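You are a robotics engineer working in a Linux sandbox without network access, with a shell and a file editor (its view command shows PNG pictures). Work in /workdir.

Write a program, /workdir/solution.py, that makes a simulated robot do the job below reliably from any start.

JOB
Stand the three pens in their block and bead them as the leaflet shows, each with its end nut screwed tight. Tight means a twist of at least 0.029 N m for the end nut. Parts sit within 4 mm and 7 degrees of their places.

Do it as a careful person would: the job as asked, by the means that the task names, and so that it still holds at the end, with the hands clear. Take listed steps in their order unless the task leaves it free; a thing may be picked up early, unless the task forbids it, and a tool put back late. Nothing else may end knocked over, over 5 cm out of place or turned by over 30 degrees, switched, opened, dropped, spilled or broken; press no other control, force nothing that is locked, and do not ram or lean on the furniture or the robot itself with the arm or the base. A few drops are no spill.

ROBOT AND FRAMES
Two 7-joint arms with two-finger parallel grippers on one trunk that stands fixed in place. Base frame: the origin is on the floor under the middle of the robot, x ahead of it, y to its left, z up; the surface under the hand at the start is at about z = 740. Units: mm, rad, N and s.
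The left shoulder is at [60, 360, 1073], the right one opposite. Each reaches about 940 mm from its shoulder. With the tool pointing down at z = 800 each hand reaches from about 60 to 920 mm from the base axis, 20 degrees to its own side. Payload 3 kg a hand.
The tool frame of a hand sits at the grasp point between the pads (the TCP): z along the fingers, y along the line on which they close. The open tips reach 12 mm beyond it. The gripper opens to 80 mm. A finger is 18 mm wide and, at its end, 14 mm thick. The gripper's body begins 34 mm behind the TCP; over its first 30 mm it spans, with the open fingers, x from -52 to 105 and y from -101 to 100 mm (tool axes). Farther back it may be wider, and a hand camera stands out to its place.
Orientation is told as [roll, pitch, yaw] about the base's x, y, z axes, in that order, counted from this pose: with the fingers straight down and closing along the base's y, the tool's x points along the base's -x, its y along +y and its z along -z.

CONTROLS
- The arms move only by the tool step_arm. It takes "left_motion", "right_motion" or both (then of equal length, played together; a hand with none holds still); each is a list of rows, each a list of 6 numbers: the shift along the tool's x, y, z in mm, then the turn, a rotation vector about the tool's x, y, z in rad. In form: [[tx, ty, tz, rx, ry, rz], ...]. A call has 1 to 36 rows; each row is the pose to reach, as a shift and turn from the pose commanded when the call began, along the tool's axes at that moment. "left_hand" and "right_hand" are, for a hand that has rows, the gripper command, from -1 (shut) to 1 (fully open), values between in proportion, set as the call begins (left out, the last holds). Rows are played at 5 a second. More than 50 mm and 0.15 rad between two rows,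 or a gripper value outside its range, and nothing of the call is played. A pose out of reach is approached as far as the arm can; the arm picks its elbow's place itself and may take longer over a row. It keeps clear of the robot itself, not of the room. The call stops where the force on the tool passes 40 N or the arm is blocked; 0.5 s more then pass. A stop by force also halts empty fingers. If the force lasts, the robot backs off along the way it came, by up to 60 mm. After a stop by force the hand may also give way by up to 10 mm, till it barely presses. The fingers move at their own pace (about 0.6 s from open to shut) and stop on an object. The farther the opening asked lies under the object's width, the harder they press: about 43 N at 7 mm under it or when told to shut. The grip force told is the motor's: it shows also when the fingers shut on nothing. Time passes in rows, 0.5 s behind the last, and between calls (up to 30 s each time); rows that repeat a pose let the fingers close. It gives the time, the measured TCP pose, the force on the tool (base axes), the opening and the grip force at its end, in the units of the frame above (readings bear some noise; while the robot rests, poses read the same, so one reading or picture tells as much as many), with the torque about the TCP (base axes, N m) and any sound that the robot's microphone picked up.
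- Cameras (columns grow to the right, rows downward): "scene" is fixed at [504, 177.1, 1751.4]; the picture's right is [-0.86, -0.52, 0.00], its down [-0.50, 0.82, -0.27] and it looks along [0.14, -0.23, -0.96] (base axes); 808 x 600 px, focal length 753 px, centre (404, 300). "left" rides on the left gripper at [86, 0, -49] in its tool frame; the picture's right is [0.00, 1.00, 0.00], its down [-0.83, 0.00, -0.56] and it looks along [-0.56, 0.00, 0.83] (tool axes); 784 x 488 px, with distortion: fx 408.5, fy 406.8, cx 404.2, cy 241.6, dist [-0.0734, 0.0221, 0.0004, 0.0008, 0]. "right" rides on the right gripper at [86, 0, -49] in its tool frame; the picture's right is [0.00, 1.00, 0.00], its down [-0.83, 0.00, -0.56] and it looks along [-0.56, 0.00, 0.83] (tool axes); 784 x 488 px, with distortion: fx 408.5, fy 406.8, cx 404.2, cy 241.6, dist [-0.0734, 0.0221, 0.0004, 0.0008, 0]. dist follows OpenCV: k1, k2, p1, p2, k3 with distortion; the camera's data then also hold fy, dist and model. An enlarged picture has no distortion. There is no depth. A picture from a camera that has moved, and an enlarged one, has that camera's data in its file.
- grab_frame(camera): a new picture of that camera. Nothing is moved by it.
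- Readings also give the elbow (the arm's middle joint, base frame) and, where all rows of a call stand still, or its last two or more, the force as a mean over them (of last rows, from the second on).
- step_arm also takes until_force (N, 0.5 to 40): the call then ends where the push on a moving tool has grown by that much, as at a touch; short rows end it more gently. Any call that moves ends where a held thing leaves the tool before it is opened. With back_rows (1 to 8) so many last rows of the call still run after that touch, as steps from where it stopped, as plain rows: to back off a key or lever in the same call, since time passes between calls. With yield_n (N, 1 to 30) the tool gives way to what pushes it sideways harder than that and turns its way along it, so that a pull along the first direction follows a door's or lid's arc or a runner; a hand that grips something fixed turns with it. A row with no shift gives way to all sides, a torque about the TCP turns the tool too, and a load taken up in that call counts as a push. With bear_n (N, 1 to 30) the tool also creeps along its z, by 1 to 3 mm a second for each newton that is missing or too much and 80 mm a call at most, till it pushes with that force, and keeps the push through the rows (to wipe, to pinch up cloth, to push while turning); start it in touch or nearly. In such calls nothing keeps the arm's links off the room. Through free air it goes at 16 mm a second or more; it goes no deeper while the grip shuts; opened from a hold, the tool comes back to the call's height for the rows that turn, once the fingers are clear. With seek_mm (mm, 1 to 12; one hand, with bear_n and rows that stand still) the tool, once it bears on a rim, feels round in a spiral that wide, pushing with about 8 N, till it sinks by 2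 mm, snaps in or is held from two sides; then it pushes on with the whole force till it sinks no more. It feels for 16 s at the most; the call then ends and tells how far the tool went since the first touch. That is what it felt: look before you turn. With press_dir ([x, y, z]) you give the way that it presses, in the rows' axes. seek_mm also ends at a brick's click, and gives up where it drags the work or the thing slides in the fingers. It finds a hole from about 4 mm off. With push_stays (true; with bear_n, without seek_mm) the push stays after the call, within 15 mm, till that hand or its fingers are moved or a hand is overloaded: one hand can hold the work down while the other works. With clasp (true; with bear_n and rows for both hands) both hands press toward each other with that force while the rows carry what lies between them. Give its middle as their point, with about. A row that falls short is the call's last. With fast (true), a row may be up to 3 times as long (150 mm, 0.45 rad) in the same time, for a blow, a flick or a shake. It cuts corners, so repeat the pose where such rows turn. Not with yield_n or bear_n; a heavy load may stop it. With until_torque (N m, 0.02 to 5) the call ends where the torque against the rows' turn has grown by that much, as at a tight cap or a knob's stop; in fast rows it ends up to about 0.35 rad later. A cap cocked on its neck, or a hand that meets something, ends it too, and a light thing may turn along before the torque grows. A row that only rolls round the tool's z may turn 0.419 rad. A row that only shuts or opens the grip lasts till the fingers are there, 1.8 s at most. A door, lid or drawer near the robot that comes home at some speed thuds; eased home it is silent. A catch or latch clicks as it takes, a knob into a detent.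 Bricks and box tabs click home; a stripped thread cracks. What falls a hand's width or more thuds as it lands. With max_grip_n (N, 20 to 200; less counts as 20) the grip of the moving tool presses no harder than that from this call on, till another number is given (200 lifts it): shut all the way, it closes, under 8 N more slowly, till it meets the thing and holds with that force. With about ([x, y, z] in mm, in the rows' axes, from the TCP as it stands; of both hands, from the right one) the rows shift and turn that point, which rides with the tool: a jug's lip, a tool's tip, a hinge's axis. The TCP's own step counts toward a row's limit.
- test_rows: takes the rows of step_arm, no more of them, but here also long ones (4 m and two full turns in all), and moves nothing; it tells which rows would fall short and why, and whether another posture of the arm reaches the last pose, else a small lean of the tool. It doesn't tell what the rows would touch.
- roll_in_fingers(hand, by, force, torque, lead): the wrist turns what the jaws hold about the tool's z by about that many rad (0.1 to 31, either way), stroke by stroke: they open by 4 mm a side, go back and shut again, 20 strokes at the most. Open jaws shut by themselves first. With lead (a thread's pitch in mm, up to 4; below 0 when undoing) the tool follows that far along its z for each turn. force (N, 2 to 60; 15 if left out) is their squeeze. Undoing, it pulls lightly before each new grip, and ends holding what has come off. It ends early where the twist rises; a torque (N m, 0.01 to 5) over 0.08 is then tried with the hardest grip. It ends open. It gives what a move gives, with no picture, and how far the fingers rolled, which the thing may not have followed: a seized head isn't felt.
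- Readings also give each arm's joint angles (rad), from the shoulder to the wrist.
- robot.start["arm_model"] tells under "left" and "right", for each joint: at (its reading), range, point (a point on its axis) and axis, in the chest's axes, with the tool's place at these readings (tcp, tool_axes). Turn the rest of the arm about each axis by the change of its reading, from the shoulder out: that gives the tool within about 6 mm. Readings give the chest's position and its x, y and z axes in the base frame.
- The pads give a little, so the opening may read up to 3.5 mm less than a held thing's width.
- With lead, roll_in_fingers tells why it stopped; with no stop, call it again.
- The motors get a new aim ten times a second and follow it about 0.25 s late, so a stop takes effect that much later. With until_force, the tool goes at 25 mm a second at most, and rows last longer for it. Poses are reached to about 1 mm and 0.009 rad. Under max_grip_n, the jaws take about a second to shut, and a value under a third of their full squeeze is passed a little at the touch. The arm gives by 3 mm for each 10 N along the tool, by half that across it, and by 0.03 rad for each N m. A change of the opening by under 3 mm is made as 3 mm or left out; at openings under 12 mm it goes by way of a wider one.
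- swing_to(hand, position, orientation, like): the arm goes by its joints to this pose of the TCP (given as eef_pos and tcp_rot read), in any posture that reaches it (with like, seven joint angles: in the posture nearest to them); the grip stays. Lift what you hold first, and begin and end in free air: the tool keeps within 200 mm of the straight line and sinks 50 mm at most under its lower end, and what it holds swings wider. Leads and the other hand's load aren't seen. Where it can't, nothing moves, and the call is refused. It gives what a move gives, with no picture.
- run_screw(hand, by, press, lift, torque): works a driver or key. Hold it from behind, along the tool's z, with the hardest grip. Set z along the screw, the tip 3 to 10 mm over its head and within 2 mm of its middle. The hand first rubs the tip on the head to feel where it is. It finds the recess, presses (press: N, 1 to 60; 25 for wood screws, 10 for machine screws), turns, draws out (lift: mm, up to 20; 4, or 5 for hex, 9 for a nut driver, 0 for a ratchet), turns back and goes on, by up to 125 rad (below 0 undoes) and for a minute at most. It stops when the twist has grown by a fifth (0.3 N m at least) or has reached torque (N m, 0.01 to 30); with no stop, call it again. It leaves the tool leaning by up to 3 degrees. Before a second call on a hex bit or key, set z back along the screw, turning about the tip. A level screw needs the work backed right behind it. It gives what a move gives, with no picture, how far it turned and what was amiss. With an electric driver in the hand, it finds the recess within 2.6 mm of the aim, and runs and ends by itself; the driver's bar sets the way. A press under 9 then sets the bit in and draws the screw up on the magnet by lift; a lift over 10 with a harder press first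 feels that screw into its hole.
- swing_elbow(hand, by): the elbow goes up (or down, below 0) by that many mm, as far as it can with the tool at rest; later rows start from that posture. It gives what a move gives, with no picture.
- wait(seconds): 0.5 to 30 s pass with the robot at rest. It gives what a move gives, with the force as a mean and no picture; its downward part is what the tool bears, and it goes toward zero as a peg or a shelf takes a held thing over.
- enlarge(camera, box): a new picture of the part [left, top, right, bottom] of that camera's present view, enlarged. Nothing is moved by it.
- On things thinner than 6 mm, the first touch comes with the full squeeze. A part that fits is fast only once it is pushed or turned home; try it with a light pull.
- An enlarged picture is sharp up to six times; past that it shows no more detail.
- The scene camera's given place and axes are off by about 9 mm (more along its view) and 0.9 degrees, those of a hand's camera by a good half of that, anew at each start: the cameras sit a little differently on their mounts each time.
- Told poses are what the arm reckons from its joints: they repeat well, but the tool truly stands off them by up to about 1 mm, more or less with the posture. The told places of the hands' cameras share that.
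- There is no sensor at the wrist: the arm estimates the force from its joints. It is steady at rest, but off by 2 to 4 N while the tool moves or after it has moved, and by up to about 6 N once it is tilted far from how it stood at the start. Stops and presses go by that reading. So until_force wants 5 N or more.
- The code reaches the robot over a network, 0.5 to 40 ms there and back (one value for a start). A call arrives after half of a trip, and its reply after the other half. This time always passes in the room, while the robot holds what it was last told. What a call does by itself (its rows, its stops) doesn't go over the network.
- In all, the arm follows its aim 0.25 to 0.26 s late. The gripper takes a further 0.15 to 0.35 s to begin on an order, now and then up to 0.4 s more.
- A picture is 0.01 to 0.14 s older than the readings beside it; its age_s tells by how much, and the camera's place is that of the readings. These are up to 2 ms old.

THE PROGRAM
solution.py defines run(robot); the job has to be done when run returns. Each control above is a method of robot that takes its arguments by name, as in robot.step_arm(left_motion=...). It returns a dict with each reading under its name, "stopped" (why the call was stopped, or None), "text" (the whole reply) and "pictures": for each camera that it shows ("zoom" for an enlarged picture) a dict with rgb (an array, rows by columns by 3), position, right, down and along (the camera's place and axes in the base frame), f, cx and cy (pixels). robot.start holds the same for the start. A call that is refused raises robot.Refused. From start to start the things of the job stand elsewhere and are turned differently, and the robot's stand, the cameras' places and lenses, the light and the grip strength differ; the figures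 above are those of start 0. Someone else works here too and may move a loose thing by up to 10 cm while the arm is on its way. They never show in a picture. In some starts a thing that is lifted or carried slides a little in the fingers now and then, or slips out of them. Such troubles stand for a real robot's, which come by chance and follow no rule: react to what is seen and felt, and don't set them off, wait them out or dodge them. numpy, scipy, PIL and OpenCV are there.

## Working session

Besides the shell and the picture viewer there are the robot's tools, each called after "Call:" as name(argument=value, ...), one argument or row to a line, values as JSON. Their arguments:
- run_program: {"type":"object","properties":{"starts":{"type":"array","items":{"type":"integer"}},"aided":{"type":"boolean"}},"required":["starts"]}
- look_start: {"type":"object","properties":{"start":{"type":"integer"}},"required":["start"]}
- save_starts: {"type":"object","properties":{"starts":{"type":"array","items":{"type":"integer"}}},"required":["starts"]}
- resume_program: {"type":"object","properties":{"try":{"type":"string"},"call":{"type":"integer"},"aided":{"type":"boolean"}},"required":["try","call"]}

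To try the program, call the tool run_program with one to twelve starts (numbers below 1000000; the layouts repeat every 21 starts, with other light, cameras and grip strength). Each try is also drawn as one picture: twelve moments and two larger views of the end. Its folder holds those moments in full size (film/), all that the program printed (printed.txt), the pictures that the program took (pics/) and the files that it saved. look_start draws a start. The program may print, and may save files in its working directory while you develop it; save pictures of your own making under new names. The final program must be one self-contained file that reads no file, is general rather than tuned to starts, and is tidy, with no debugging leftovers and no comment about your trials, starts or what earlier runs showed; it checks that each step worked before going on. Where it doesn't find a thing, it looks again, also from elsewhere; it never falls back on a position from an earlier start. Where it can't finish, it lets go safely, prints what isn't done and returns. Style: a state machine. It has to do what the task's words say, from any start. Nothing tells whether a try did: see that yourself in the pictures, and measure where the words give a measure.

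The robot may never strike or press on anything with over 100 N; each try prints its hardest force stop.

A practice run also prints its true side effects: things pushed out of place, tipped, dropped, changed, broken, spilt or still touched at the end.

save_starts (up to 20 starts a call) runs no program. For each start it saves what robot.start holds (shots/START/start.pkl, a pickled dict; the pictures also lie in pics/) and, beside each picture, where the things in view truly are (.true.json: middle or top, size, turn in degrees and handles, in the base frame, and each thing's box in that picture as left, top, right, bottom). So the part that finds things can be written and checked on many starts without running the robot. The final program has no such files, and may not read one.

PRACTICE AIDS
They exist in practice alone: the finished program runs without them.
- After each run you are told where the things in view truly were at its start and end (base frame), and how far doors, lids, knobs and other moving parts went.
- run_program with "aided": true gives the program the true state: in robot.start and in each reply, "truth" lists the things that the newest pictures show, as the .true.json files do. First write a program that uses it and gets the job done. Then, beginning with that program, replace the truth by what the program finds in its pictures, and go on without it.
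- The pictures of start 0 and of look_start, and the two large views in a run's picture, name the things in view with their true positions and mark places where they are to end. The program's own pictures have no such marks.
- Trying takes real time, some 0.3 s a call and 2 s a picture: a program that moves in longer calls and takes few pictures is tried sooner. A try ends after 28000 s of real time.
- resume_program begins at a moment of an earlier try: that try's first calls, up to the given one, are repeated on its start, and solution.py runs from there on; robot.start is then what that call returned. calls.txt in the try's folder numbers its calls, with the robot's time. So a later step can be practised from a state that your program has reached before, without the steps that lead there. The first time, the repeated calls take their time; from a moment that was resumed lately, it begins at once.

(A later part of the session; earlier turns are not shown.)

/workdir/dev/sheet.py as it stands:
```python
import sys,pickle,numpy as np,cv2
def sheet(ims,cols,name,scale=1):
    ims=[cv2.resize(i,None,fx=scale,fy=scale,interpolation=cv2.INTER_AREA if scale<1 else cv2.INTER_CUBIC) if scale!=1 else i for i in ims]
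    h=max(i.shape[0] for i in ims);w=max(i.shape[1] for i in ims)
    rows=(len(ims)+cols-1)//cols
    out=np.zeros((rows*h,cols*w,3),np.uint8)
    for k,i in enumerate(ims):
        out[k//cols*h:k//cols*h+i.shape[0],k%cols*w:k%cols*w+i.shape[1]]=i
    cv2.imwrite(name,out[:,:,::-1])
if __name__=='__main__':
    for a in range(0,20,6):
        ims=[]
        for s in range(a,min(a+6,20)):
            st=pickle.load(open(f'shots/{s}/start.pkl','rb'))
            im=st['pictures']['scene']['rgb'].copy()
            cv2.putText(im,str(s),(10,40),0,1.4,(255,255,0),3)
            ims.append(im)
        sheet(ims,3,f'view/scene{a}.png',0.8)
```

Call:
run_program(
  starts=[0,1,4,7,8,15,17,18,3,16],
  aided=true,
)

```text
start 0: the program ran to its end; ended at 1349 s after 896 calls; force stops 0; side effects: none; picture: runs/029_start0/film.png
truly, at the start (base frame, mm): pen block middle [709.0, 71.0, 763.0], turned 20.0 degrees; pink pen middle [728.0, 247.0, 759.0], turned -84.0 degrees; white round bead middle [741.0, -403.0, 750.0], turned 113.0 degrees; red diamond bead middle [597.0, -187.0, 750.0], turned -127.0 degrees; yellow round bead middle [657.0, -129.0, 750.0], turned 132.0 degrees; teal pen middle [734.0, 196.0, 759.0], turned -84.0 degrees; blue barrel bead middle [642.0, -338.0, 750.0], turned -41.0 degrees; white diamond bead middle [592.0, -61.0, 750.0], turned 68.0 degrees; green round bead middle [720.0, -39.0, 750.0], turned 43.0 degrees; black pen middle [723.0, 297.0, 759.0], turned -84.0 degrees; orange round bead middle [913.0, -250.0, 750.0], turned -35.0 degrees; purple barrel bead middle [770.0, -60.0, 750.0], turned -160.0 degrees; pink diamond bead middle [625.0, -281.0, 750.0], turned 180.0 degrees; end nut middle [787.0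, -274.0, 756.0], turned -94.0 degrees; end nut middle [791.0, -226.0, 756.0], turned -94.0 degrees; end nut middle [834.0, -341.0, 754.0], turned 91.0 degrees
truly, at the end (base frame, mm): pen block middle [659.0, 51.0, 763.0], turned -68.0 degrees; pink pen middle [634.0, 116.0, 822.0], turned -73.0 degrees; white round bead middle [635.0, 116.0, 840.0], turned 149.0 degrees; red diamond bead middle [634.0, 116.0, 860.0], turned -111.0 degrees; yellow round bead middle [635.0, 116.0, 880.0], turned 115.0 degrees; teal pen middle [660.0, 50.0, 822.0], turned -80.0 degrees; blue barrel bead middle [660.0, 50.0, 840.0], turned 4.0 degrees; white diamond bead middle [660.0, 49.0, 860.0], turned 68.0 degrees; green round bead middle [661.0, 48.0, 880.0], turned 44.0 degrees; black pen middle [686.0, -14.0, 822.0], turned -80.0 degrees; orange round bead middle [686.0, -14.0, 840.0], turned 52.0 degrees; purple barrel bead middle [687.0, -15.0, 860.0], turned 125.0 degrees; pink diamond bead middle [687.0, -15.0, 880.0], turned -169.0 degrees; end nut middle [661.0, 48.0, 898.0], turned -59.0 degrees; end nut middle [636.0, 116.0, 898.0], turned -87.0 degrees; end nut middle [687.0, -15.0, 898.0], turned -120.0 degrees
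Setback in fetch: the green round bead is not where it was
The pink pen stands.
The teal pen stands.
The black pen stands.
The white round bead is on the pink pen.
The blue barrel bead is on the teal pen.
The orange round bead is on the black pen.
The red diamond bead is on the pink pen.
The white diamond bead is on the teal pen.
The purple barrel bead is on the black pen.
The yellow round bead is on the pink pen.
The green round bead is on the teal pen.
The pink diamond bead is on the black pen.
The steel nut is on the pink pen.
The steel nut is on the teal pen.
The steel nut is on the black pen.
The nut on the black pen is tight.
The nut on the teal pen is tight.
The nut on the pink pen is tight.
The three pens are beaded and their nuts are tight.

start 1: the program ran to its end; ended at 1626 s after 1149 calls; force stops 0; side effects: none; picture: runs/029_start1/film.png
truly, at the start (base frame, mm): pen block middle [734.0, 130.0, 763.0], turned -179.0 degrees; pink pen middle [665.0, 296.0, 759.0], turned -89.0 degrees; white round bead middle [620.0, -401.0, 750.0], turned 119.0 degrees; red diamond bead middle [711.0, -132.0, 758.0], turned -160.0 degrees; yellow round bead middle [785.0, -16.0, 750.0], turned 64.0 degrees; teal pen middle [666.0, 245.0, 759.0], turned -89.0 degrees; blue barrel bead middle [599.0, -266.0, 759.0], turned -86.0 degrees; white diamond bead middle [651.0, 46.0, 750.0], turned 147.0 degrees; green round bead middle [806.0, -68.0, 750.0], turned 139.0 degrees; black pen middle [663.0, 346.0, 759.0], turned -89.0 degrees; orange round bead middle [837.0, -380.0, 750.0], turned -174.0 degrees; purple barrel bead middle [828.0, -136.0, 750.0], turned 33.0 degrees; pink diamond bead middle [605.0, -220.0, 758.0], turned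 -103.0 degrees; end nut middle [654.0, -231.0, 756.0], turned -103.0 degrees; end nut middle [693.0, -197.0, 754.0], turned -130.0 degrees; end nut middle [692.0, -290.0, 756.0], turned -103.0 degrees
truly, at the end (base frame, mm): pen block middle [667.0, 145.0, 763.0], turned 131.0 degrees; pink pen middle [713.0, 90.0, 822.0], turned -60.0 degrees; white round bead middle [713.0, 89.0, 840.0], turned -70.0 degrees; red diamond bead middle [687.0, 3.0, 750.0], turned -48.0 degrees; yellow round bead middle [785.0, -16.0, 750.0], turned 64.0 degrees; teal pen middle [667.0, 145.0, 822.0], turned -38.0 degrees; blue barrel bead middle [648.0, -319.0, 762.0], turned -73.0 degrees; white diamond bead middle [762.0, 69.0, 750.0], turned 31.0 degrees; green round bead middle [806.0, -68.0, 750.0], turned 139.0 degrees; black pen middle [621.0, 199.0, 822.0], turned -61.0 degrees; orange round bead middle [837.0, -380.0, 750.0], turned -174.0 degrees; purple barrel bead middle [828.0, -136.0, 750.0], turned 33.0 degrees; pink diamond bead middle [649.0, -272.0, 761.0], turned -95.0 degrees; end nut middle [699.0, -276.0, 765.0], turned -95.0 degrees; end nut middle [766.0, -256.0, 748.0], turned -94.0 degrees; end nut middle [745.0, -327.0, 771.0], turned -96.0 degrees
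The pink pen stands.
The teal pen stands.
The black pen stands.
The white round bead is on the pink pen.
Setback in thread: the rod of the teal pen is not where it was
Not found: the white diamond bead
Setback in fetch: the blue barrel bead is not where it was
Not found: the steel nut, the steel nut
Not found: the steel nut, the steel nut, the steel nut
Not found: the white diamond bead, the steel nut, the steel nut
Not found: the white diamond bead, the steel nut, the steel nut
Not found: the steel nut, the steel nut
Not found: the steel nut, the steel nut, the steel nut
Not found: the white diamond bead, the steel nut, the steel nut
Not done: the pink pen lacks its red diamond bead, yellow round bead, steel nut; the teal pen lacks its blue barrel bead, white diamond bead, green round bead, steel nut; the black pen lacks its orange round bead, purple barrel bead, pink diamond bead, steel nut

start 4: the program ran to its end; ended at 2661 s after 1772 calls; force stops 0; side effects: none; picture: runs/029_start4/film.png
truly, at the start (base frame, mm): pen block middle [643.0, 369.0, 763.0], turned -82.0 degrees; pink pen middle [823.0, 385.0, 759.0], turned -83.0 degrees; white round bead middle [638.0, -197.0, 750.0], turned -100.0 degrees; red diamond bead middle [650.0, 112.0, 750.0], turned -90.0 degrees; yellow round bead middle [887.0, 111.0, 750.0], turned 42.0 degrees; teal pen middle [830.0, 334.0, 759.0], turned -83.0 degrees; blue barrel bead middle [738.0, -227.0, 758.0], turned -177.0 degrees; white diamond bead middle [842.0, 30.0, 750.0], turned 64.0 degrees; green round bead middle [709.0, 137.0, 750.0], turned -116.0 degrees; black pen middle [817.0, 434.0, 759.0], turned -83.0 degrees; orange round bead middle [762.0, -283.0, 750.0], turned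 116.0 degrees; purple barrel bead middle [716.0, 88.0, 750.0], turned -100.0 degrees; pink diamond bead middle [730.0, -169.0, 758.0], turned -90.0 degrees; end nut middle [780.0, -169.0, 756.0], turned -90.0 degrees; end nut middle [786.0, -104.0, 754.0], turned -109.0 degrees; end nut middle [834.0, -203.0, 754.0], turned -77.0 degrees
truly, at the end (base frame, mm): pen block middle [647.0, -50.0, 763.0], turned -90.0 degrees; pink pen middle [646.0, 20.0, 822.0], turned -102.0 degrees; white round bead middle [645.0, 20.0, 840.0], turned -158.0 degrees; red diamond bead middle [644.0, 21.0, 860.0], turned -48.0 degrees; yellow round bead middle [644.0, 21.0, 880.0], turned -42.0 degrees; teal pen middle [646.0, -52.0, 822.0], turned -102.0 degrees; blue barrel bead middle [646.0, -52.0, 840.0], turned 69.0 degrees; white diamond bead middle [646.0, -52.0, 860.0], turned 125.0 degrees; green round bead middle [645.0, -53.0, 880.0], turned -66.0 degrees; black pen middle [646.0, -121.0, 822.0], turned -53.0 degrees; orange round bead middle [647.0, -121.0, 840.0], turned 140.0 degrees; purple barrel bead middle [647.0, -121.0, 860.0], turned -17.0 degrees; pink diamond bead middle [647.0, -121.0, 880.0], turned -139.0 degrees; end nut middle [645.0, -54.0, 898.0], turned -66.0 degrees; end nut middle [643.0, 21.0, 898.0], turned -135.0 degrees; end nut middle [646.0, -121.0, 898.0], turned -75.0 degrees
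The pink pen stands.
The teal pen stands.
The black pen stands.
The white round bead is on the pink pen.
The blue barrel bead is on the teal pen.
The orange round bead is on the black pen.
The red diamond bead is on the pink pen.
The white diamond bead is on the teal pen.
Setback in fetch: the purple barrel bead is not where it was
Not found: the black pen
Not found: the black pen
The purple barrel bead is on the black pen.
The yellow round bead is on the pink pen.
The green round bead is on the teal pen.
The pink diamond bead is on the black pen.
The steel nut is on the pink pen.
The steel nut is on the teal pen.
The steel nut is on the black pen.
The nut on the black pen is tight.
The nut on the teal pen is tight.
The nut on the pink pen is tight.
Not found: the black pen
The nut on the black pen is tight.
Not found: the black pen
Not found: the black pen
Not found: the black pen
The nut on the black pen is tight.
The nut on the black pen is tight.
Not found: the black pen
Not found: the black pen
Not done: the black pen does not stand

start 7: the simulator could not run this start; take another

start 8: the program ran to its end; ended at 1362 s after 949 calls; force stops 0; side effects: none; picture: runs/029_start8/film.png
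truly, at the start (base frame, mm): pen block middle [604.0, 134.0, 763.0], turned -87.0 degrees; pink pen middle [723.0, 443.0, 759.0], turned -97.0 degrees; white round bead middle [704.0, -245.0, 750.0], turned 24.0 degrees; red diamond bead middle [775.0, 85.0, 750.0], turned 83.0 degrees; yellow round bead middle [788.0, 143.0, 750.0], turned 9.0 degrees; teal pen middle [717.0, 392.0, 759.0], turned -97.0 degrees; blue barrel bead middle [724.0, -231.0, 750.0], turned -117.0 degrees; white diamond bead middle [739.0, -36.0, 758.0], turned 17.0 degrees; green round bead middle [770.0, 333.0, 750.0], turned -127.0 degrees; black pen middle [728.0, 492.0, 759.0], turned -97.0 degrees; orange round bead middle [649.0, -232.0, 750.0], turned 95.0 degrees; purple barrel bead middle [705.0, 178.0, 750.0], turned 51.0 degrees; pink diamond bead middle [689.0, -125.0, 758.0], turned 0.0 degrees; end nut middle [730.0, -119.0, 756.0], turned -90.0 degrees; end nut middle [730.0, -71.0, 756.0], turned -90.0 degrees; end nut middle [795.0, -168.0, 754.0], turned -121.0 degrees
truly, at the end (base frame, mm): pen block middle [612.0, 27.0, 763.0], turned -90.0 degrees; pink pen middle [612.0, 96.0, 822.0], turned -102.0 degrees; white round bead middle [612.0, 96.0, 840.0], turned 26.0 degrees; red diamond bead middle [612.0, 96.0, 860.0], turned 127.0 degrees; yellow round bead middle [612.0, 97.0, 880.0], turned -10.0 degrees; teal pen middle [613.0, 26.0, 822.0], turned -79.0 degrees; blue barrel bead middle [613.0, 25.0, 840.0], turned -140.0 degrees; white diamond bead middle [613.0, 26.0, 860.0], turned -57.0 degrees; green round bead middle [613.0, 26.0, 880.0], turned -160.0 degrees; black pen middle [611.0, -44.0, 822.0], turned -102.0 degrees; orange round bead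 middle [611.0, -45.0, 840.0], turned 91.0 degrees; purple barrel bead middle [611.0, -45.0, 860.0], turned 129.0 degrees; pink diamond bead middle [611.0, -45.0, 880.0], turned -68.0 degrees; end nut middle [614.0, 25.0, 898.0], turned -81.0 degrees; end nut middle [612.0, 96.0, 898.0], turned 168.0 degrees; end nut middle [610.0, -46.0, 898.0], turned -125.0 degrees
Setback in fetch: the steel nut is not where it was
The pink pen stands.
The teal pen stands.
The black pen stands.
The white round bead is on the pink pen.
The blue barrel bead is on the teal pen.
The orange round bead is on the black pen.
The red diamond bead is on the pink pen.
The white diamond bead is on the teal pen.
The purple barrel bead is on the black pen.
The yellow round bead is on the pink pen.
The green round bead is on the teal pen.
The pink diamond bead is on the black pen.
The steel nut is on the pink pen.
The steel nut is on the teal pen.
The steel nut is on the black pen.
The nut on the black pen is tight.
The nut on the teal pen is tight.
The nut on the pink pen is tight.
The three pens are beaded and their nuts are tight.

start 15: the program ran to its end; ended at 1301 s after 925 calls; force stops 0; side effects: none; picture: runs/029_start15/film.png
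truly, at the start (base frame, mm): pen block middle [766.0, 177.0, 763.0], turned -2.0 degrees; pink pen middle [733.0, 356.0, 759.0], turned -94.0 degrees; white round bead middle [705.0, -211.0, 758.0], turned -77.0 degrees; red diamond bead middle [612.0, -13.0, 750.0], turned -128.0 degrees; yellow round bead middle [589.0, -120.0, 750.0], turned 29.0 degrees; teal pen middle [729.0, 304.0, 759.0], turned -94.0 degrees; blue barrel bead middle [617.0, -290.0, 750.0], turned 174.0 degrees; white diamond bead middle [813.0, 54.0, 750.0], turned 157.0 degrees; green round bead middle [685.0, 49.0, 750.0], turned 174.0 degrees; black pen middle [737.0, 405.0, 759.0], turned -94.0 degrees; orange round bead middle [724.0, -359.0, 750.0], turned 165.0 degrees; purple barrel bead middle [609.0, 148.0, 750.0], turned -34.0 degrees; pink diamond bead middle [621.0, -199.0, 750.0], turned -64.0 degrees; end nut middle [743.0, -218.0, 756.0], turned -90.0 degrees; end nut middle [750.0, -163.0, 754.0], turned -139.0 degrees; end nut middle [794.0, -265.0, 756.0], turned -90.0 degrees
truly, at the end (base frame, mm): pen block middle [685.0, 40.0, 763.0], turned -81.0 degrees; pink pen middle [674.0, 108.0, 822.0], turned -90.0 degrees; white round bead middle [674.0, 108.0, 840.0], turned -69.0 degrees; red diamond bead middle [674.0, 108.0, 860.0], turned -120.0 degrees; yellow round bead middle [674.0, 109.0, 880.0], turned 36.0 degrees; teal pen middle [685.0, 39.0, 822.0], turned -90.0 degrees; blue barrel bead middle [685.0, 39.0, 840.0], turned -154.0 degrees; white diamond bead middle [685.0, 39.0, 860.0], turned 175.0 degrees; green round bead middle [685.0, 40.0, 880.0], turned 132.0 degrees; black pen middle [697.0, -30.0, 822.0], turned -89.0 degrees; orange round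 bead middle [697.0, -30.0, 840.0], turned -167.0 degrees; purple barrel bead middle [697.0, -30.0, 860.0], turned -35.0 degrees; pink diamond bead middle [698.0, -30.0, 880.0], turned -52.0 degrees; end nut middle [743.0, -218.0, 756.0], turned -90.0 degrees; end nut middle [749.0, -162.0, 754.0], turned 131.0 degrees; end nut middle [794.0, -265.0, 756.0], turned -90.0 degrees
The pink pen stands.
The teal pen stands.
The black pen stands.
The white round bead is on the pink pen.
The blue barrel bead is on the teal pen.
The orange round bead is on the black pen.
The red diamond bead is on the pink pen.
The white diamond bead is on the teal pen.
The purple barrel bead is on the black pen.
The yellow round bead is on the pink pen.
The green round bead is on the teal pen.
The pink diamond bead is on the black pen.
Setback in choose: there is no way to take hold of the next thing
Setback in choose: there is no way to take hold of the next thing
Setback in choose: there is no way to take hold of the next thing
Setback in choose: there is no way to take hold of the next thing
Setback in choose: there is no way to take hold of the next thing
Setback in choose: there is no way to take hold of the next thing
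Setback in choose: there is no way to take hold of the next thing
Setback in choose: there is no way to take hold of the next thing
Setback in choose: there is no way to take hold of the next thing
Not done: the pink pen lacks its steel nut; the teal pen lacks its steel nut; the black pen lacks its steel nut

start 17: the program ran to its end; ended at 981 s after 682 calls; force stops 0; side effects: none; picture: runs/029_start17/film.png
truly, at the start (base frame, mm): pen block middle [740.0, 110.0, 763.0], turned -90.0 degrees; pink pen middle [856.0, 386.0, 759.0], turned -97.0 degrees; white round bead middle [604.0, -207.0, 750.0], turned -80.0 degrees; red diamond bead middle [653.0, 6.0, 750.0], turned 27.0 degrees; yellow round bead middle [576.0, 20.0, 750.0], turned 150.0 degrees; teal pen middle [850.0, 335.0, 759.0], turned -97.0 degrees; blue barrel bead middle [851.0, -242.0, 750.0], turned -22.0 degrees; white diamond bead middle [806.0, 116.0, 750.0], turned 118.0 degrees; green round bead middle [636.0, 143.0, 750.0], turned 157.0 degrees; black pen middle [861.0, 436.0, 759.0], turned -97.0 degrees; orange round bead middle [721.0, -248.0, 758.0], turned -19.0 degrees; purple barrel bead middle [676.0, 260.0, 750.0], turned 58.0 degrees; pink diamond bead middle [678.0, -215.0, 758.0], turned 88.0 degrees; end nut middle [725.0, -190.0, 756.0], turned -84.0 degrees; end nut middle [720.0, -143.0, 756.0], turned -84.0 degrees; end nut middle [795.0, -223.0, 754.0], turned 140.0 degrees
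truly, at the end (base frame, mm): pen block middle [740.0, 110.0, 763.0], turned -90.0 degrees; pink pen middle [856.0, 386.0, 759.0], turned -97.0 degrees; white round bead middle [604.0, -207.0, 750.0], turned -80.0 degrees; red diamond bead middle [653.0, 6.0, 750.0], turned 27.0 degrees; yellow round bead middle [576.0, 20.0, 750.0], turned 150.0 degrees; teal pen middle [850.0, 335.0, 759.0], turned -97.0 degrees; blue barrel bead middle [851.0, -242.0, 750.0], turned -22.0 degrees; white diamond bead middle [806.0, 116.0, 750.0], turned 118.0 degrees; green round bead middle [636.0, 143.0, 750.0], turned 157.0 degrees; black pen middle [861.0, 436.0, 759.0], turned -97.0 degrees; orange round bead middle [721.0, -248.0, 758.0], turned -19.0 degrees; purple barrel bead middle [676.0, 260.0, 750.0], turned 58.0 degrees; pink diamond bead middle [678.0, -215.0, 758.0], turned 88.0 degrees; end nut middle [725.0, -190.0, 756.0], turned -84.0 degrees; end nut middle [720.0, -143.0, 756.0], turned -84.0 degrees; end nut middle [795.0, -223.0, 754.0], turned 140.0 degrees
Not found: the white diamond bead
Not found: the white diamond bead
Not found: the white diamond bead
Not found: the white diamond bead
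Not found: the white diamond bead
Not found: the white diamond bead
Not found: the white diamond bead
Not found: the white diamond bead
Not done: the pink pen does not stand; the teal pen does not stand; the black pen does not stand

start 18: the program ran to its end; ended at 1351 s after 904 calls; force stops 0; side effects: none; picture: runs/029_start18/film.png
truly, at the start (base frame, mm): pen block middle [727.0, 195.0, 763.0], turned -86.0 degrees; pink pen middle [751.0, 451.0, 759.0], turned -82.0 degrees; white round bead middle [663.0, -157.0, 758.0], turned 34.0 degrees; red diamond bead middle [835.0, 25.0, 750.0], turned 168.0 degrees; yellow round bead middle [606.0, 129.0, 750.0], turned 106.0 degrees; teal pen middle [758.0, 401.0, 759.0], turned -82.0 degrees; blue barrel bead middle [786.0, -266.0, 750.0], turned 146.0 degrees; white diamond bead middle [769.0, 50.0, 750.0], turned 11.0 degrees; green round bead middle [857.0, 120.0, 750.0], turned -79.0 degrees; black pen middle [744.0, 501.0, 759.0], turned -82.0 degrees; orange round bead middle [845.0, -129.0, 750.0], turned -80.0 degrees; purple barrel bead middle [816.0, 101.0, 750.0], turned 78.0 degrees; pink diamond bead middle [614.0, -107.0, 750.0], turned -78.0 degrees; end nut middle [730.0, -119.0, 756.0], turned -90.0 degrees; end nut middle [730.0, -71.0, 756.0], turned -90.0 degrees; end nut middle [797.0, -165.0, 754.0], turned -28.0 degrees
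truly, at the end (base frame, mm): pen block middle [611.0, 50.0, 763.0], turned -91.0 degrees; pink pen middle [613.0, 119.0, 822.0], turned -101.0 degrees; white round bead middle [613.0, 119.0, 840.0], turned 120.0 degrees; red diamond bead middle [613.0, 119.0, 860.0], turned 48.0 degrees; yellow round bead middle [613.0, 118.0, 880.0], turned 154.0 degrees; teal pen middle [612.0, 50.0, 822.0], turned -78.0 degrees; blue barrel bead middle [612.0, 49.0, 840.0], turned -176.0 degrees; white diamond bead middle [612.0, 50.0, 860.0], turned -16.0 degrees; green round bead middle [612.0, 50.0, 880.0], turned -91.0 degrees; black pen middle [611.0, -21.0, 822.0], turned -102.0 degrees; orange round bead middle [612.0, -22.0, 840.0], turned -112.0 degrees; purple barrel bead middle [612.0, -23.0, 860.0], turned 74.0 degrees; pink diamond bead middle [612.0, -23.0, 880.0], turned -105.0 degrees; end nut middle [612.0, 50.0, 898.0], turned -95.0 degrees; end nut middle [613.0, 118.0, 898.0], turned -111.0 degrees; end nut middle [613.0, -23.0, 898.0], turned -145.0 degrees
The pink pen stands.
The teal pen stands.
The black pen stands.
The white round bead is on the pink pen.
The blue barrel bead is on the teal pen.
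The orange round bead is on the black pen.
The red diamond bead is on the pink pen.
The white diamond bead is on the teal pen.
The purple barrel bead is on the black pen.
The yellow round bead is on the pink pen.
The green round bead is on the teal pen.
The pink diamond bead is on the black pen.
The steel nut is on the pink pen.
The steel nut is on the teal pen.
The steel nut is on the black pen.
The nut on the black pen is tight.
The nut on the teal pen is tight.
The nut on the pink pen is tight.
The three pens are beaded and their nuts are tight.

start 3: the program ran to its end; ended at 1505 s after 1004 calls; force stops 0; side effects: none; picture: runs/029_start3/film.png
truly, at the start (base frame, mm): pen block middle [747.0, 192.0, 763.0], turned 1.0 degrees; pink pen middle [848.0, 367.0, 759.0], turned -105.0 degrees; white round bead middle [600.0, -300.0, 750.0], turned 164.0 degrees; red diamond bead middle [849.0, 96.0, 750.0], turned 42.0 degrees; yellow round bead middle [789.0, 118.0, 750.0], turned -93.0 degrees; teal pen middle [835.0, 317.0, 759.0], turned -105.0 degrees; blue barrel bead middle [747.0, -288.0, 750.0], turned -35.0 degrees; white diamond bead middle [719.0, 82.0, 750.0], turned 144.0 degrees; green round bead middle [663.0, 34.0, 750.0], turned 23.0 degrees; black pen middle [861.0, 415.0, 759.0], turned -105.0 degrees; orange round bead middle [811.0, -273.0, 750.0], turned -52.0 degrees; purple barrel bead middle [835.0, 263.0, 750.0], turned 16.0 degrees; pink diamond bead middle [689.0, -148.0, 758.0], turned -85.0 degrees; end nut middle [739.0, -144.0, 756.0], turned -85.0 degrees; end nut middle [735.0, -96.0, 756.0], turned -85.0 degrees; end nut middle [762.0, -249.0, 746.0], turned -82.0 degrees
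truly, at the end (base frame, mm): pen block middle [599.0, -106.0, 763.0], turned 90.0 degrees; pink pen middle [601.0, -175.0, 822.0], turned -100.0 degrees; white round bead middle [602.0, -175.0, 840.0], turned 102.0 degrees; red diamond bead middle [602.0, -175.0, 860.0], turned 23.0 degrees; yellow round bead middle [603.0, -175.0, 880.0], turned -127.0 degrees; teal pen middle [601.0, -106.0, 822.0], turned -102.0 degrees; blue barrel bead middle [602.0, -107.0, 840.0], turned 8.0 degrees; white diamond bead middle [603.0, -107.0, 860.0], turned 137.0 degrees; green round bead middle [604.0, -107.0, 880.0], turned 74.0 degrees; black pen middle [599.0, -36.0, 822.0], turned -102.0 degrees; orange round bead middle [600.0, -37.0, 840.0], turned -23.0 degrees; purple barrel bead middle [599.0, -37.0, 860.0], turned -93.0 degrees; pink diamond bead middle [599.0, -37.0, 880.0], turned 127.0 degrees; end nut middle [605.0, -107.0, 898.0], turned -56.0 degrees; end nut middle [603.0, -174.0, 898.0], turned -156.0 degrees; end nut middle [599.0, -37.0, 898.0], turned -10.0 degrees
Setback in fetch: the steel nut is not where it was
The pink pen stands.
The teal pen stands.
The black pen stands.
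The white round bead is on the pink pen.
The blue barrel bead is on the teal pen.
The orange round bead is on the black pen.
The red diamond bead is on the pink pen.
The white diamond bead is on the teal pen.
The purple barrel bead is on the black pen.
The yellow round bead is on the pink pen.
The green round bead is on the teal pen.
The pink diamond bead is on the black pen.
The steel nut is on the pink pen.
The steel nut is on the teal pen.
The steel nut is on the black pen.
The nut on the pink pen is tight.
The nut on the teal pen is tight.
The nut on the black pen is tight.
The three pens are beaded and their nuts are tight.

start 16: the program ran to its end; ended at 1237 s after 853 calls; force stops 0; side effects: none; picture: runs/029_start16/film.png
truly, at the start (base frame, mm): pen block middle [655.0, 93.0, 763.0], turned 83.0 degrees; pink pen middle [839.0, 296.0, 759.0], turned -117.0 degrees; white round bead middle [698.0, -264.0, 758.0], turned 58.0 degrees; red diamond bead middle [731.0, 12.0, 750.0], turned -133.0 degrees; yellow round bead middle [795.0, 29.0, 750.0], turned 72.0 degrees; teal pen middle [816.0, 251.0, 759.0], turned -117.0 degrees; blue barrel bead middle [812.0, -328.0, 750.0], turned 35.0 degrees; white diamond bead middle [691.0, -72.0, 750.0], turned 26.0 degrees; green round bead middle [642.0, -104.0, 750.0], turned -50.0 degrees; black pen middle [861.0, 341.0, 759.0], turned -117.0 degrees; orange round bead middle [871.0, -278.0, 750.0], turned -44.0 degrees; purple barrel bead middle [743.0, 71.0, 750.0], turned -170.0 degrees; pink diamond bead middle [602.0, -223.0, 750.0], turned -168.0 degrees; end nut middle [730.0, -219.0, 756.0], turned -90.0 degrees; end nut middle [730.0, -171.0, 756.0], turned -90.0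 degrees; end nut middle [780.0, -267.0, 756.0], turned -90.0 degrees
truly, at the end (base frame, mm): pen block middle [612.0, 48.0, 763.0], turned 98.0 degrees; pink pen middle [622.0, -22.0, 822.0], turned -93.0 degrees; white round bead middle [622.0, -22.0, 840.0], turned 71.0 degrees; red diamond bead middle [622.0, -23.0, 860.0], turned 9.0 degrees; yellow round bead middle [623.0, -23.0, 880.0], turned 123.0 degrees; teal pen middle [613.0, 48.0, 822.0], turned -92.0 degrees; blue barrel bead middle [614.0, 48.0, 840.0], turned 88.0 degrees; white diamond bead middle [614.0, 48.0, 860.0], turned -59.0 degrees; green round bead middle [614.0, 48.0, 880.0], turned -164.0 degrees; black pen middle [603.0, 119.0, 822.0], turned -94.0 degrees; orange round bead middle [604.0, 119.0, 840.0], turned -48.0 degrees; purple barrel bead middle [604.0, 119.0, 860.0], turned 179.0 degrees; pink diamond bead middle [604.0, 119.0, 880.0], turned -143.0 degrees; end nut middle [615.0, 48.0, 898.0], turned -61.0 degrees; end nut middle [623.0, -23.0, 898.0], turned -118.0 degrees; end nut middle [604.0, 120.0, 898.0], turned -51.0 degrees
The pink pen stands.
The teal pen stands.
The black pen stands.
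The white round bead is on the pink pen.
The blue barrel bead is on the teal pen.
The orange round bead is on the black pen.
The red diamond bead is on the pink pen.
The white diamond bead is on the teal pen.
The purple barrel bead is on the black pen.
The yellow round bead is on the pink pen.
The green round bead is on the teal pen.
The pink diamond bead is on the black pen.
The steel nut is on the pink pen.
The steel nut is on the teal pen.
The steel nut is on the black pen.
The nut on the pink pen is tight.
The nut on the teal pen is tight.
The nut on the black pen is tight.
The three pens are beaded and their nuts are tight.
```

```bash
cd /workdir && grep -n "SETBACK\|STOP\|seek\|SOUND\|NOTE\| off " runs/029_start1/dev_log.txt | cut -c1-230 | head -50; echo; grep -n "^\[[0-9]* [0-9]*s\] [a-z]" runs/029_start1/dev_log.txt | cut -c1-150 | head -80
```

```text
48:[186 259s] fetch white diamond bead left [650.2  45.6 755.1] [90. 12.] off [-0.5 -0.   5.1]
53:[200 280s] set_down white diamond bead left [650.2  45.6 755.1] [90.2 12.2] off [-0.3  0.   5.1]
57:[212 295s] fetch steel nut right [ 692.1 -197.4  761.5] [141.3   0. ] off [0.  0.  6.7]
62:[228 318s] set_down steel nut right [ 690.7 -196.9  761.9] [141.7  -0.2] off [-0.5  0.   7.1]
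66:[243 345s] fetch steel nut right [ 764.5 -258.4  756.2] [ 51.4 -25. ] off [ 2.3 -0.  10.5]
71:[255 364s] set_down steel nut right [ 764.3 -258.8  756.4] [ 51.  -25.1] off [ 2.6  0.  10.7]
75:[269 388s] fetch pen block left [733.6 130.4 775.7] [181.3   0. ] off [ 0.  0. 36.]
79:[282 410s] set_down pen block left [733.3 130.4 775.5] [181.2   0.1] off [-0.3  0.  35.8]
83:[295 427s] fetch pink pen left [647.5 296.2 763.1] [  1.5 -12.1] off [-55.4   0.   15.2]
88:[308 447s] insert pink pen left [648.7 295.8 763.4] [  1.5 -12.4] off [-54.8   0.3  15.5]
92:[322 464s]   STOP step_arm stopped in row 8 (left hand): until_force [642.7 -44.6 827.8]
97:[329 471s] fetch teal pen left [649.6 244.8 763.1] [  1.3 -12.2] off [-55.3   0.   16.4]
102:[343 490s] insert teal pen left [650.  245.3 763.9] [  1.1 -12.2] off [-54.4   0.3  15.5]
106:[357 507s]   STOP step_arm stopped in row 7 (left hand): until_force [632.   24.7 827.6]
111:[364 514s] fetch black pen left [651.2 346.4 763.1] [  1.5 -11.5] off [-55.3  -0.   16.6]
116:[377 534s] insert black pen left [647.  346.5 762.7] [  1.7 -11.4] off [-54.4  -0.1  14.5]
120:[391 551s]   STOP step_arm stopped in row 7 (left hand): until_force [623.8  94.6 827.3]
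125:[398 558s] fetch white round bead right [ 619.4 -401.1  753.5] [180.   0.] off [0.  0.  3.3]
130:[415 581s] thread white round bead right [ 619.5 -400.7  753.8] [180.1  -0.2] off [0.4 0.  3.6]
131:[417 585s]   off right [673.5 -80.5 935. ] by [ 0.5 -0.3  3.2] way [ 53.9 321.2   0.7] {} q4 1.69 ['right_ft_force: [0.1, -0.2, 0.9]']
136:[429 597s] fetch blue barrel bead right [ 597.9 -266.5  761.5] [225.   0.] off [0.  0.  2.4]
141:[440 610s] thread blue barrel bead right [ 599.1 -266.3  761.1] [225.   -0.1] off [0.4 0.  2. ]
143:[445 615s] SETBACK the rod of the teal pen is not where it was
145:[449 623s]   STOP step_arm stopped in row 5 (right hand): until_force [ 598.8 -265.8  764.9]
213:[588 809s] fetch red diamond bead right [686.9 -96.6 753.5] [195.5   0. ] off [0.  0.  4.7]
218:[604 834s] set_down red diamond bead right [687.  -97.3 753.8] [195.1   0. ] off [-0.2  0.   5. ]
222:[616 848s] fetch red diamond bead right [706.9 -66.7 754.9] [-14.1 -10. ] off [0.5 0.  5.5]
227:[629 868s] set_down red diamond bead right [708.2 -66.7 754.5] [-14.1  -9.9] off [-0.3  0.   5.3]
231:[647 897s] fetch blue barrel bead right [ 598.5 -266.1  762.9] [150.   0.] off [0. 0. 0.]
233:[655 913s] SETBACK the blue barrel bead is not where it was
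260:[702 974s] fetch blue barrel bead right [ 597.  -267.4  763.4] [219.9 -15. ] off [ 0.6 -0.   4.3]
265:[716 993s] set_down blue barrel bead right [ 597.4 -268.1  763.9] [220.  -15.2] off [0.9 0.  4.7]
266:[720 998s]   STOP step_arm stopped in row 3 (right hand): until_force [ 645.2 -320.   768. ]

1:[0 0s] survey 
2:[15 16s] find_fixtures 
3:[15 16s] calibrate 
6:[90 122s] find_fixtures 
7:[90 122s] find_pens 
17:[111 157s] find_parts 
47:[186 259s] choose 
48:[186 259s] fetch white diamond bead left [650.2  45.6 755.1] [90. 12.] off [-0.5 -0.   5.1]
53:[200 280s] set_down white diamond bead left [650.2  45.6 755.1] [90.2 12.2] off [-0.3  0.   5.1]
56:[212 295s] choose 
57:[212 295s] fetch steel nut right [ 692.1 -197.4  761.5] [141.3   0. ] off [0.  0.  6.7]
62:[228 318s] set_down steel nut right [ 690.7 -196.9  761.9] [141.7  -0.2] off [-0.5  0.   7.1]
65:[243 345s] choose 
66:[243 345s] fetch steel nut right [ 764.5 -258.4  756.2] [ 51.4 -25. ] off [ 2.3 -0.  10.5]
71:[255 364s] set_down steel nut right [ 764.3 -258.8  756.4] [ 51.  -25.1] off [ 2.6  0.  10.7]
74:[269 388s] choose 
75:[269 388s] fetch pen block left [733.6 130.4 775.7] [181.3   0. ] off [ 0.  0. 36.]
79:[282 410s] set_down pen block left [733.3 130.4 775.5] [181.2   0.1] off [-0.3  0.  35.8]
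82:[295 427s] choose 
83:[295 427s] fetch pink pen left [647.5 296.2 763.1] [  1.5 -12.1] off [-55.4   0.   15.2]
88:[308 447s] insert pink pen left [648.7 295.8 763.4] [  1.5 -12.4] off [-54.8   0.3  15.5]
96:[329 471s] choose 
97:[329 471s] fetch teal pen left [649.6 244.8 763.1] [  1.3 -12.2] off [-55.3   0.   16.4]
102:[343 490s] insert teal pen left [650.  245.3 763.9] [  1.1 -12.2] off [-54.4   0.3  15.5]
110:[364 514s] choose 
111:[364 514s] fetch black pen left [651.2 346.4 763.1] [  1.5 -11.5] off [-55.3  -0.   16.6]
116:[377 534s] insert black pen left [647.  346.5 762.7] [  1.7 -11.4] off [-54.4  -0.1  14.5]
124:[398 558s] choose 
125:[398 558s] fetch white round bead right [ 619.4 -401.1  753.5] [180.   0.] off [0.  0.  3.3]
130:[415 581s] thread white round bead right [ 619.5 -400.7  753.8] [180.1  -0.2] off [0.4 0.  3.6]
135:[429 597s] choose 
136:[429 597s] fetch blue barrel bead right [ 597.9 -266.5  761.5] [225.   0.] off [0.  0.  2.4]
141:[440 610s] thread blue barrel bead right [ 599.1 -266.3  761.1] [225.   -0.1] off [0.4 0.  2. ]
144:[445 615s] recover 
146:[454 631s] survey 
147:[470 648s] find_fixtures 
148:[470 648s] find_pens 
167:[486 671s] find_parts 
181:[524 723s] survey 
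182:[542 743s] find_fixtures 
183:[542 743s] find_pens 
202:[559 767s] find_parts 
212:[588 809s] choose 
213:[588 809s] fetch red diamond bead right [686.9 -96.6 753.5] [195.5   0. ] off [0.  0.  4.7]
218:[604 834s] set_down red diamond bead right [687.  -97.3 753.8] [195.1   0. ] off [-0.2  0.   5. ]
221:[616 848s] choose 
222:[616 848s] fetch red diamond bead right [706.9 -66.7 754.9] [-14.1 -10. ] off [0.5 0.  5.5]
227:[629 868s] set_down red diamond bead right [708.2 -66.7 754.5] [-14.1  -9.9] off [-0.3  0.   5.3]
230:[647 897s] choose 
231:[647 897s] fetch blue barrel bead right [ 598.5 -266.1  762.9] [150.   0.] off [0. 0. 0.]
234:[655 913s] recover 
235:[660 920s] survey 
236:[677 939s] find_fixtures 
237:[677 939s] find_pens 
256:[694 962s] find_parts 
259:[702 974s] choose 
260:[702 974s] fetch blue barrel bead right [ 597.  -267.4  763.4] [219.9 -15. ] off [ 0.6 -0.   4.3]
265:[716 993s] set_down blue barrel bead right [ 597.4 -268.1  763.9] [220.  -15.2] off [0.9 0.  4.7]
269:[726 1004s] survey 
270:[744 1027s] find_fixtures 
271:[744 1027s] find_pens 
290:[761 1051s] find_parts 
306:[808 1112s] survey 
307:[823 1130s] find_fixtures 
309:[823 1130s] find_pens 
328:[839 1156s] find_parts 
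331:[848 1173s] survey 
332:[864 1193s] find_fixtures 
333:[864 1193s] find_pens 
352:[881 1220s] find_parts 
358:[897 1248s] survey 
359:[912 1266s] find_fixtures 
360:[912 1266s] find_pens 
379:[928 1291s] find_parts 
385:[942 1313s] survey 
386:[960 1338s] find_fixtures 
387:[960 1338s] find_pens 
406:[977 1367s] find_parts 
428:[1048 1477s] survey 
429:[1065 1496s] find_fixtures 
```

```bash
cd /workdir && cat dev/lg.py dev/rv.py dev/st.py dev/ed.py
```

```text
#!/usr/bin/env python3
import sys,re,glob
# lg.py run_start from to [regex]
d=glob.glob('/workdir/runs/'+sys.argv[1].replace('_','_start'))[0]
lo,hi=int(sys.argv[2]),int(sys.argv[3]); rx=sys.argv[4] if len(sys.argv)>4 else ''
on=False
for l in open(d+'/dev_log.txt'):
    m=re.match(r'\[(\d+) ',l)
    if m: on=lo<=int(m[1])<=hi
    if on and re.search(rx,l):
        l=re.sub(r'\s+',' ',l).replace('[ ','[').replace(' ]',']').replace('-0. ','0 ').replace('. ',' ').replace('.]',']').replace('axis [0 0 100]','up').replace(' bead','').replace('moved','mv').replace('agree ','').replace('locate','loc').replace('recognise','rec').replace(' tilt',' t')
        print(l[:int(sys.argv[5]) if len(sys.argv)>5 else 200])
# views of a run
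import sys,pickle,glob,os,numpy as np,cv2
sys.path.insert(0,'/workdir/dev')
from sheet import sheet
for f in sorted(glob.glob('/workdir/src/[a-y]_*.py')): exec(compile(open(f).read(),f,'exec'))
np.set_printoptions(precision=2, suppress=True, linewidth=170)
class FA: pass
class Run:
    def __init__(s,name):
        s.d=glob.glob('/workdir/runs/'+name+'*')[0] if not os.path.isdir('/workdir/runs/'+name) else '/workdir/runs/'+name
        s.P=pickle.load(open(s.d+'/pics.pkl','rb'))
        s.files=sorted(glob.glob(s.d+'/pics/*_zoom.png'),key=lambda f:int(os.path.basename(f).split('_')[0]))
    def view(s,i):
        d=s.P[i]; v=View.__new__(View); a=FA(); a.mount=d['mount'].copy(); a.gains=d['gains']; a.side=d['side']
        v.arm=a; v.rgb=cv2.imread(s.files[i])[:,:,::-1].copy(); v.told_f=d['f']; v.centre=d['centre']; v.size=np.array(v.rgb.shape[1::-1])
        v.told=d['told']; v.p=d['p']; v.R=d['R']; v.opening=d['opening']; v.images={}; v.fields={}; v.n=d['n']; v.i=i
        return v
    def at(s,n,k=1):
        """the last k views up to call n"""
        idx=[i for i,d in enumerate(s.P) if d['n']<=n][-k:]
        return [s.view(i) for i in idx]
def draw(v,shape,p,R,im=None,col=(0,255,0)):
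    im=v.rgb.copy() if im is None else im
    X,n=shape.outline(v,p,R)
    for u in v.project(X): cv2.circle(im,(int(round(u[0]*8)),int(round(u[1]*8))),8,col,-1,cv2.LINE_AA,3)
    return im
def show(ims,cols=2,sc=0.5,name='a'): sheet(ims,cols,f'/workdir/view/{name}.png',sc)
if __name__=='__main__':
    r=Run(sys.argv[1]); ims=[]
    for a in sys.argv[4:]:
        n,k=(a.split(':')+['1'])[:2]
        for v in r.at(int(n),int(k)):
            im=v.rgb.copy(); cv2.putText(im,str(v.n),(5,25),0,0.9,(255,255,0),2); ims.append(im)
    show(ims,int(sys.argv[2]),float(sys.argv[3]))
# load a saved state offline
import sys,gzip,pickle,glob; sys.path.insert(0,'/workdir/dev')
from rv import *
class FR:
    class Refused(Exception): pass
def load(path):
    rb=FR()
    class U(pickle.Unpickler):
        def persistent_load(s,k): return rb if k=='robot' else None if k=='view' else globals()[k]
    job,small=U(gzip.open(path)).load(); rb.start=small
    for t in [job.table.block] + job.table.pens + job.table.parts: vars(t).setdefault('fumbles', 0); vars(t).setdefault('leeway', 0)
    return job
def state(run,n):
    fs=sorted(glob.glob(f'/workdir/runs/{run}/states/*.pkl'),key=lambda f:(int(os.path.basename(f).split('_')[0]),os.path.getmtime(f)))
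    f=[f for f in fs if int(os.path.basename(f).split('_')[0])<=n][-1]; print(os.path.basename(f)); return load(f)
def sub(p,a,b,n=1):
    s=open(p).read(); assert s.count(a)>=1,(p,a); open(p,'w').write(s.replace(a,b) if n==0 else s.replace(a,b,n))
def between(p,start,end,new):
    s=open(p).read(); a=s.index(start); b=s.index(end,a+1) if end else len(s); open(p,'w').write(s[:a]+new+s[b:])
A,B,C,D,E,F,G=['/workdir/src/'+n+'.py' for n in 'a_base b_arm c_view d_shapes e_survey f_table g_job'.split()]; Z='/workdir/dev/z_dev.py'
```

```bash
cd /workdir && ls -ld --time-style=full-iso runs/029* | cut -c30-; ls -l --time-style=full-iso runs/029_start0/ runs/029_start16 | cut -c24-; nproc; free -g | head -2
```

```text
 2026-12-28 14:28:28.047305597 +0000 runs/029_start0
 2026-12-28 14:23:17.523305597 +0000 runs/029_start1
 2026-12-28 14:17:00.075305597 +0000 runs/029_start15
 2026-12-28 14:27:10.831305597 +0000 runs/029_start16
 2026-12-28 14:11:02.399305597 +0000 runs/029_start17
 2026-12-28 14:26:01.231305597 +0000 runs/029_start18
 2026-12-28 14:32:57.219305597 +0000 runs/029_start3
 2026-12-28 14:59:30.279305597 +0000 runs/029_start4
 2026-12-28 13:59:53.035305597 +0000 runs/029_start7
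 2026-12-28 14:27:21.811305597 +0000 runs/029_start8


t   18546 1970-01-01 00:00:00.000000000 +0000 calls.txt
t   31723 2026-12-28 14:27:58.843305597 +0000 dev_log.txt
t    4096 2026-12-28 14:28:27.787305597 +0000 film
t 1573974 1970-01-01 00:00:00.000000000 +0000 film.png
t   20480 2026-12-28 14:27:57.285686948 +0000 pics
t  101000 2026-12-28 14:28:03.079305597 +0000 pics.pkl
t     760 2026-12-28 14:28:03.075305597 +0000 printed.txt
t   91785 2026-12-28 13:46:24.058720759 +0000 solution.py
t    4096 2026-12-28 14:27:58.839305597 +0000 states
t  704991 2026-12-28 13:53:07.074558914 +0000 table0.pkl
t  704895 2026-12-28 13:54:46.721808941 +0000 table1.pkl



t   17658 1970-01-01 00:00:00.000000000 +0000 calls.txt
t   29068 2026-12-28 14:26:42.731305597 +0000 dev_log.txt
t    4096 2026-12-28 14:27:10.523305597 +0000 film
t 1540273 1970-01-01 00:00:00.000000000 +0000 film.png
t   16384 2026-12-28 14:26:41.296959262 +0000 pics
t   92048 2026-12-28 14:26:47.263305597 +0000 pics.pkl
t     701 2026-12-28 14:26:47.255305597 +0000 printed.txt
t   91785 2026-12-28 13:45:52.105616174 +0000 solution.py
t    4096 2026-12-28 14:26:42.715305597 +0000 states
t  706111 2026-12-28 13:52:32.223466406 +0000 table0.pkl
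2
               total        used        free      shared  buff/cache   available
Mem:               3           0           3           0           0           3
```

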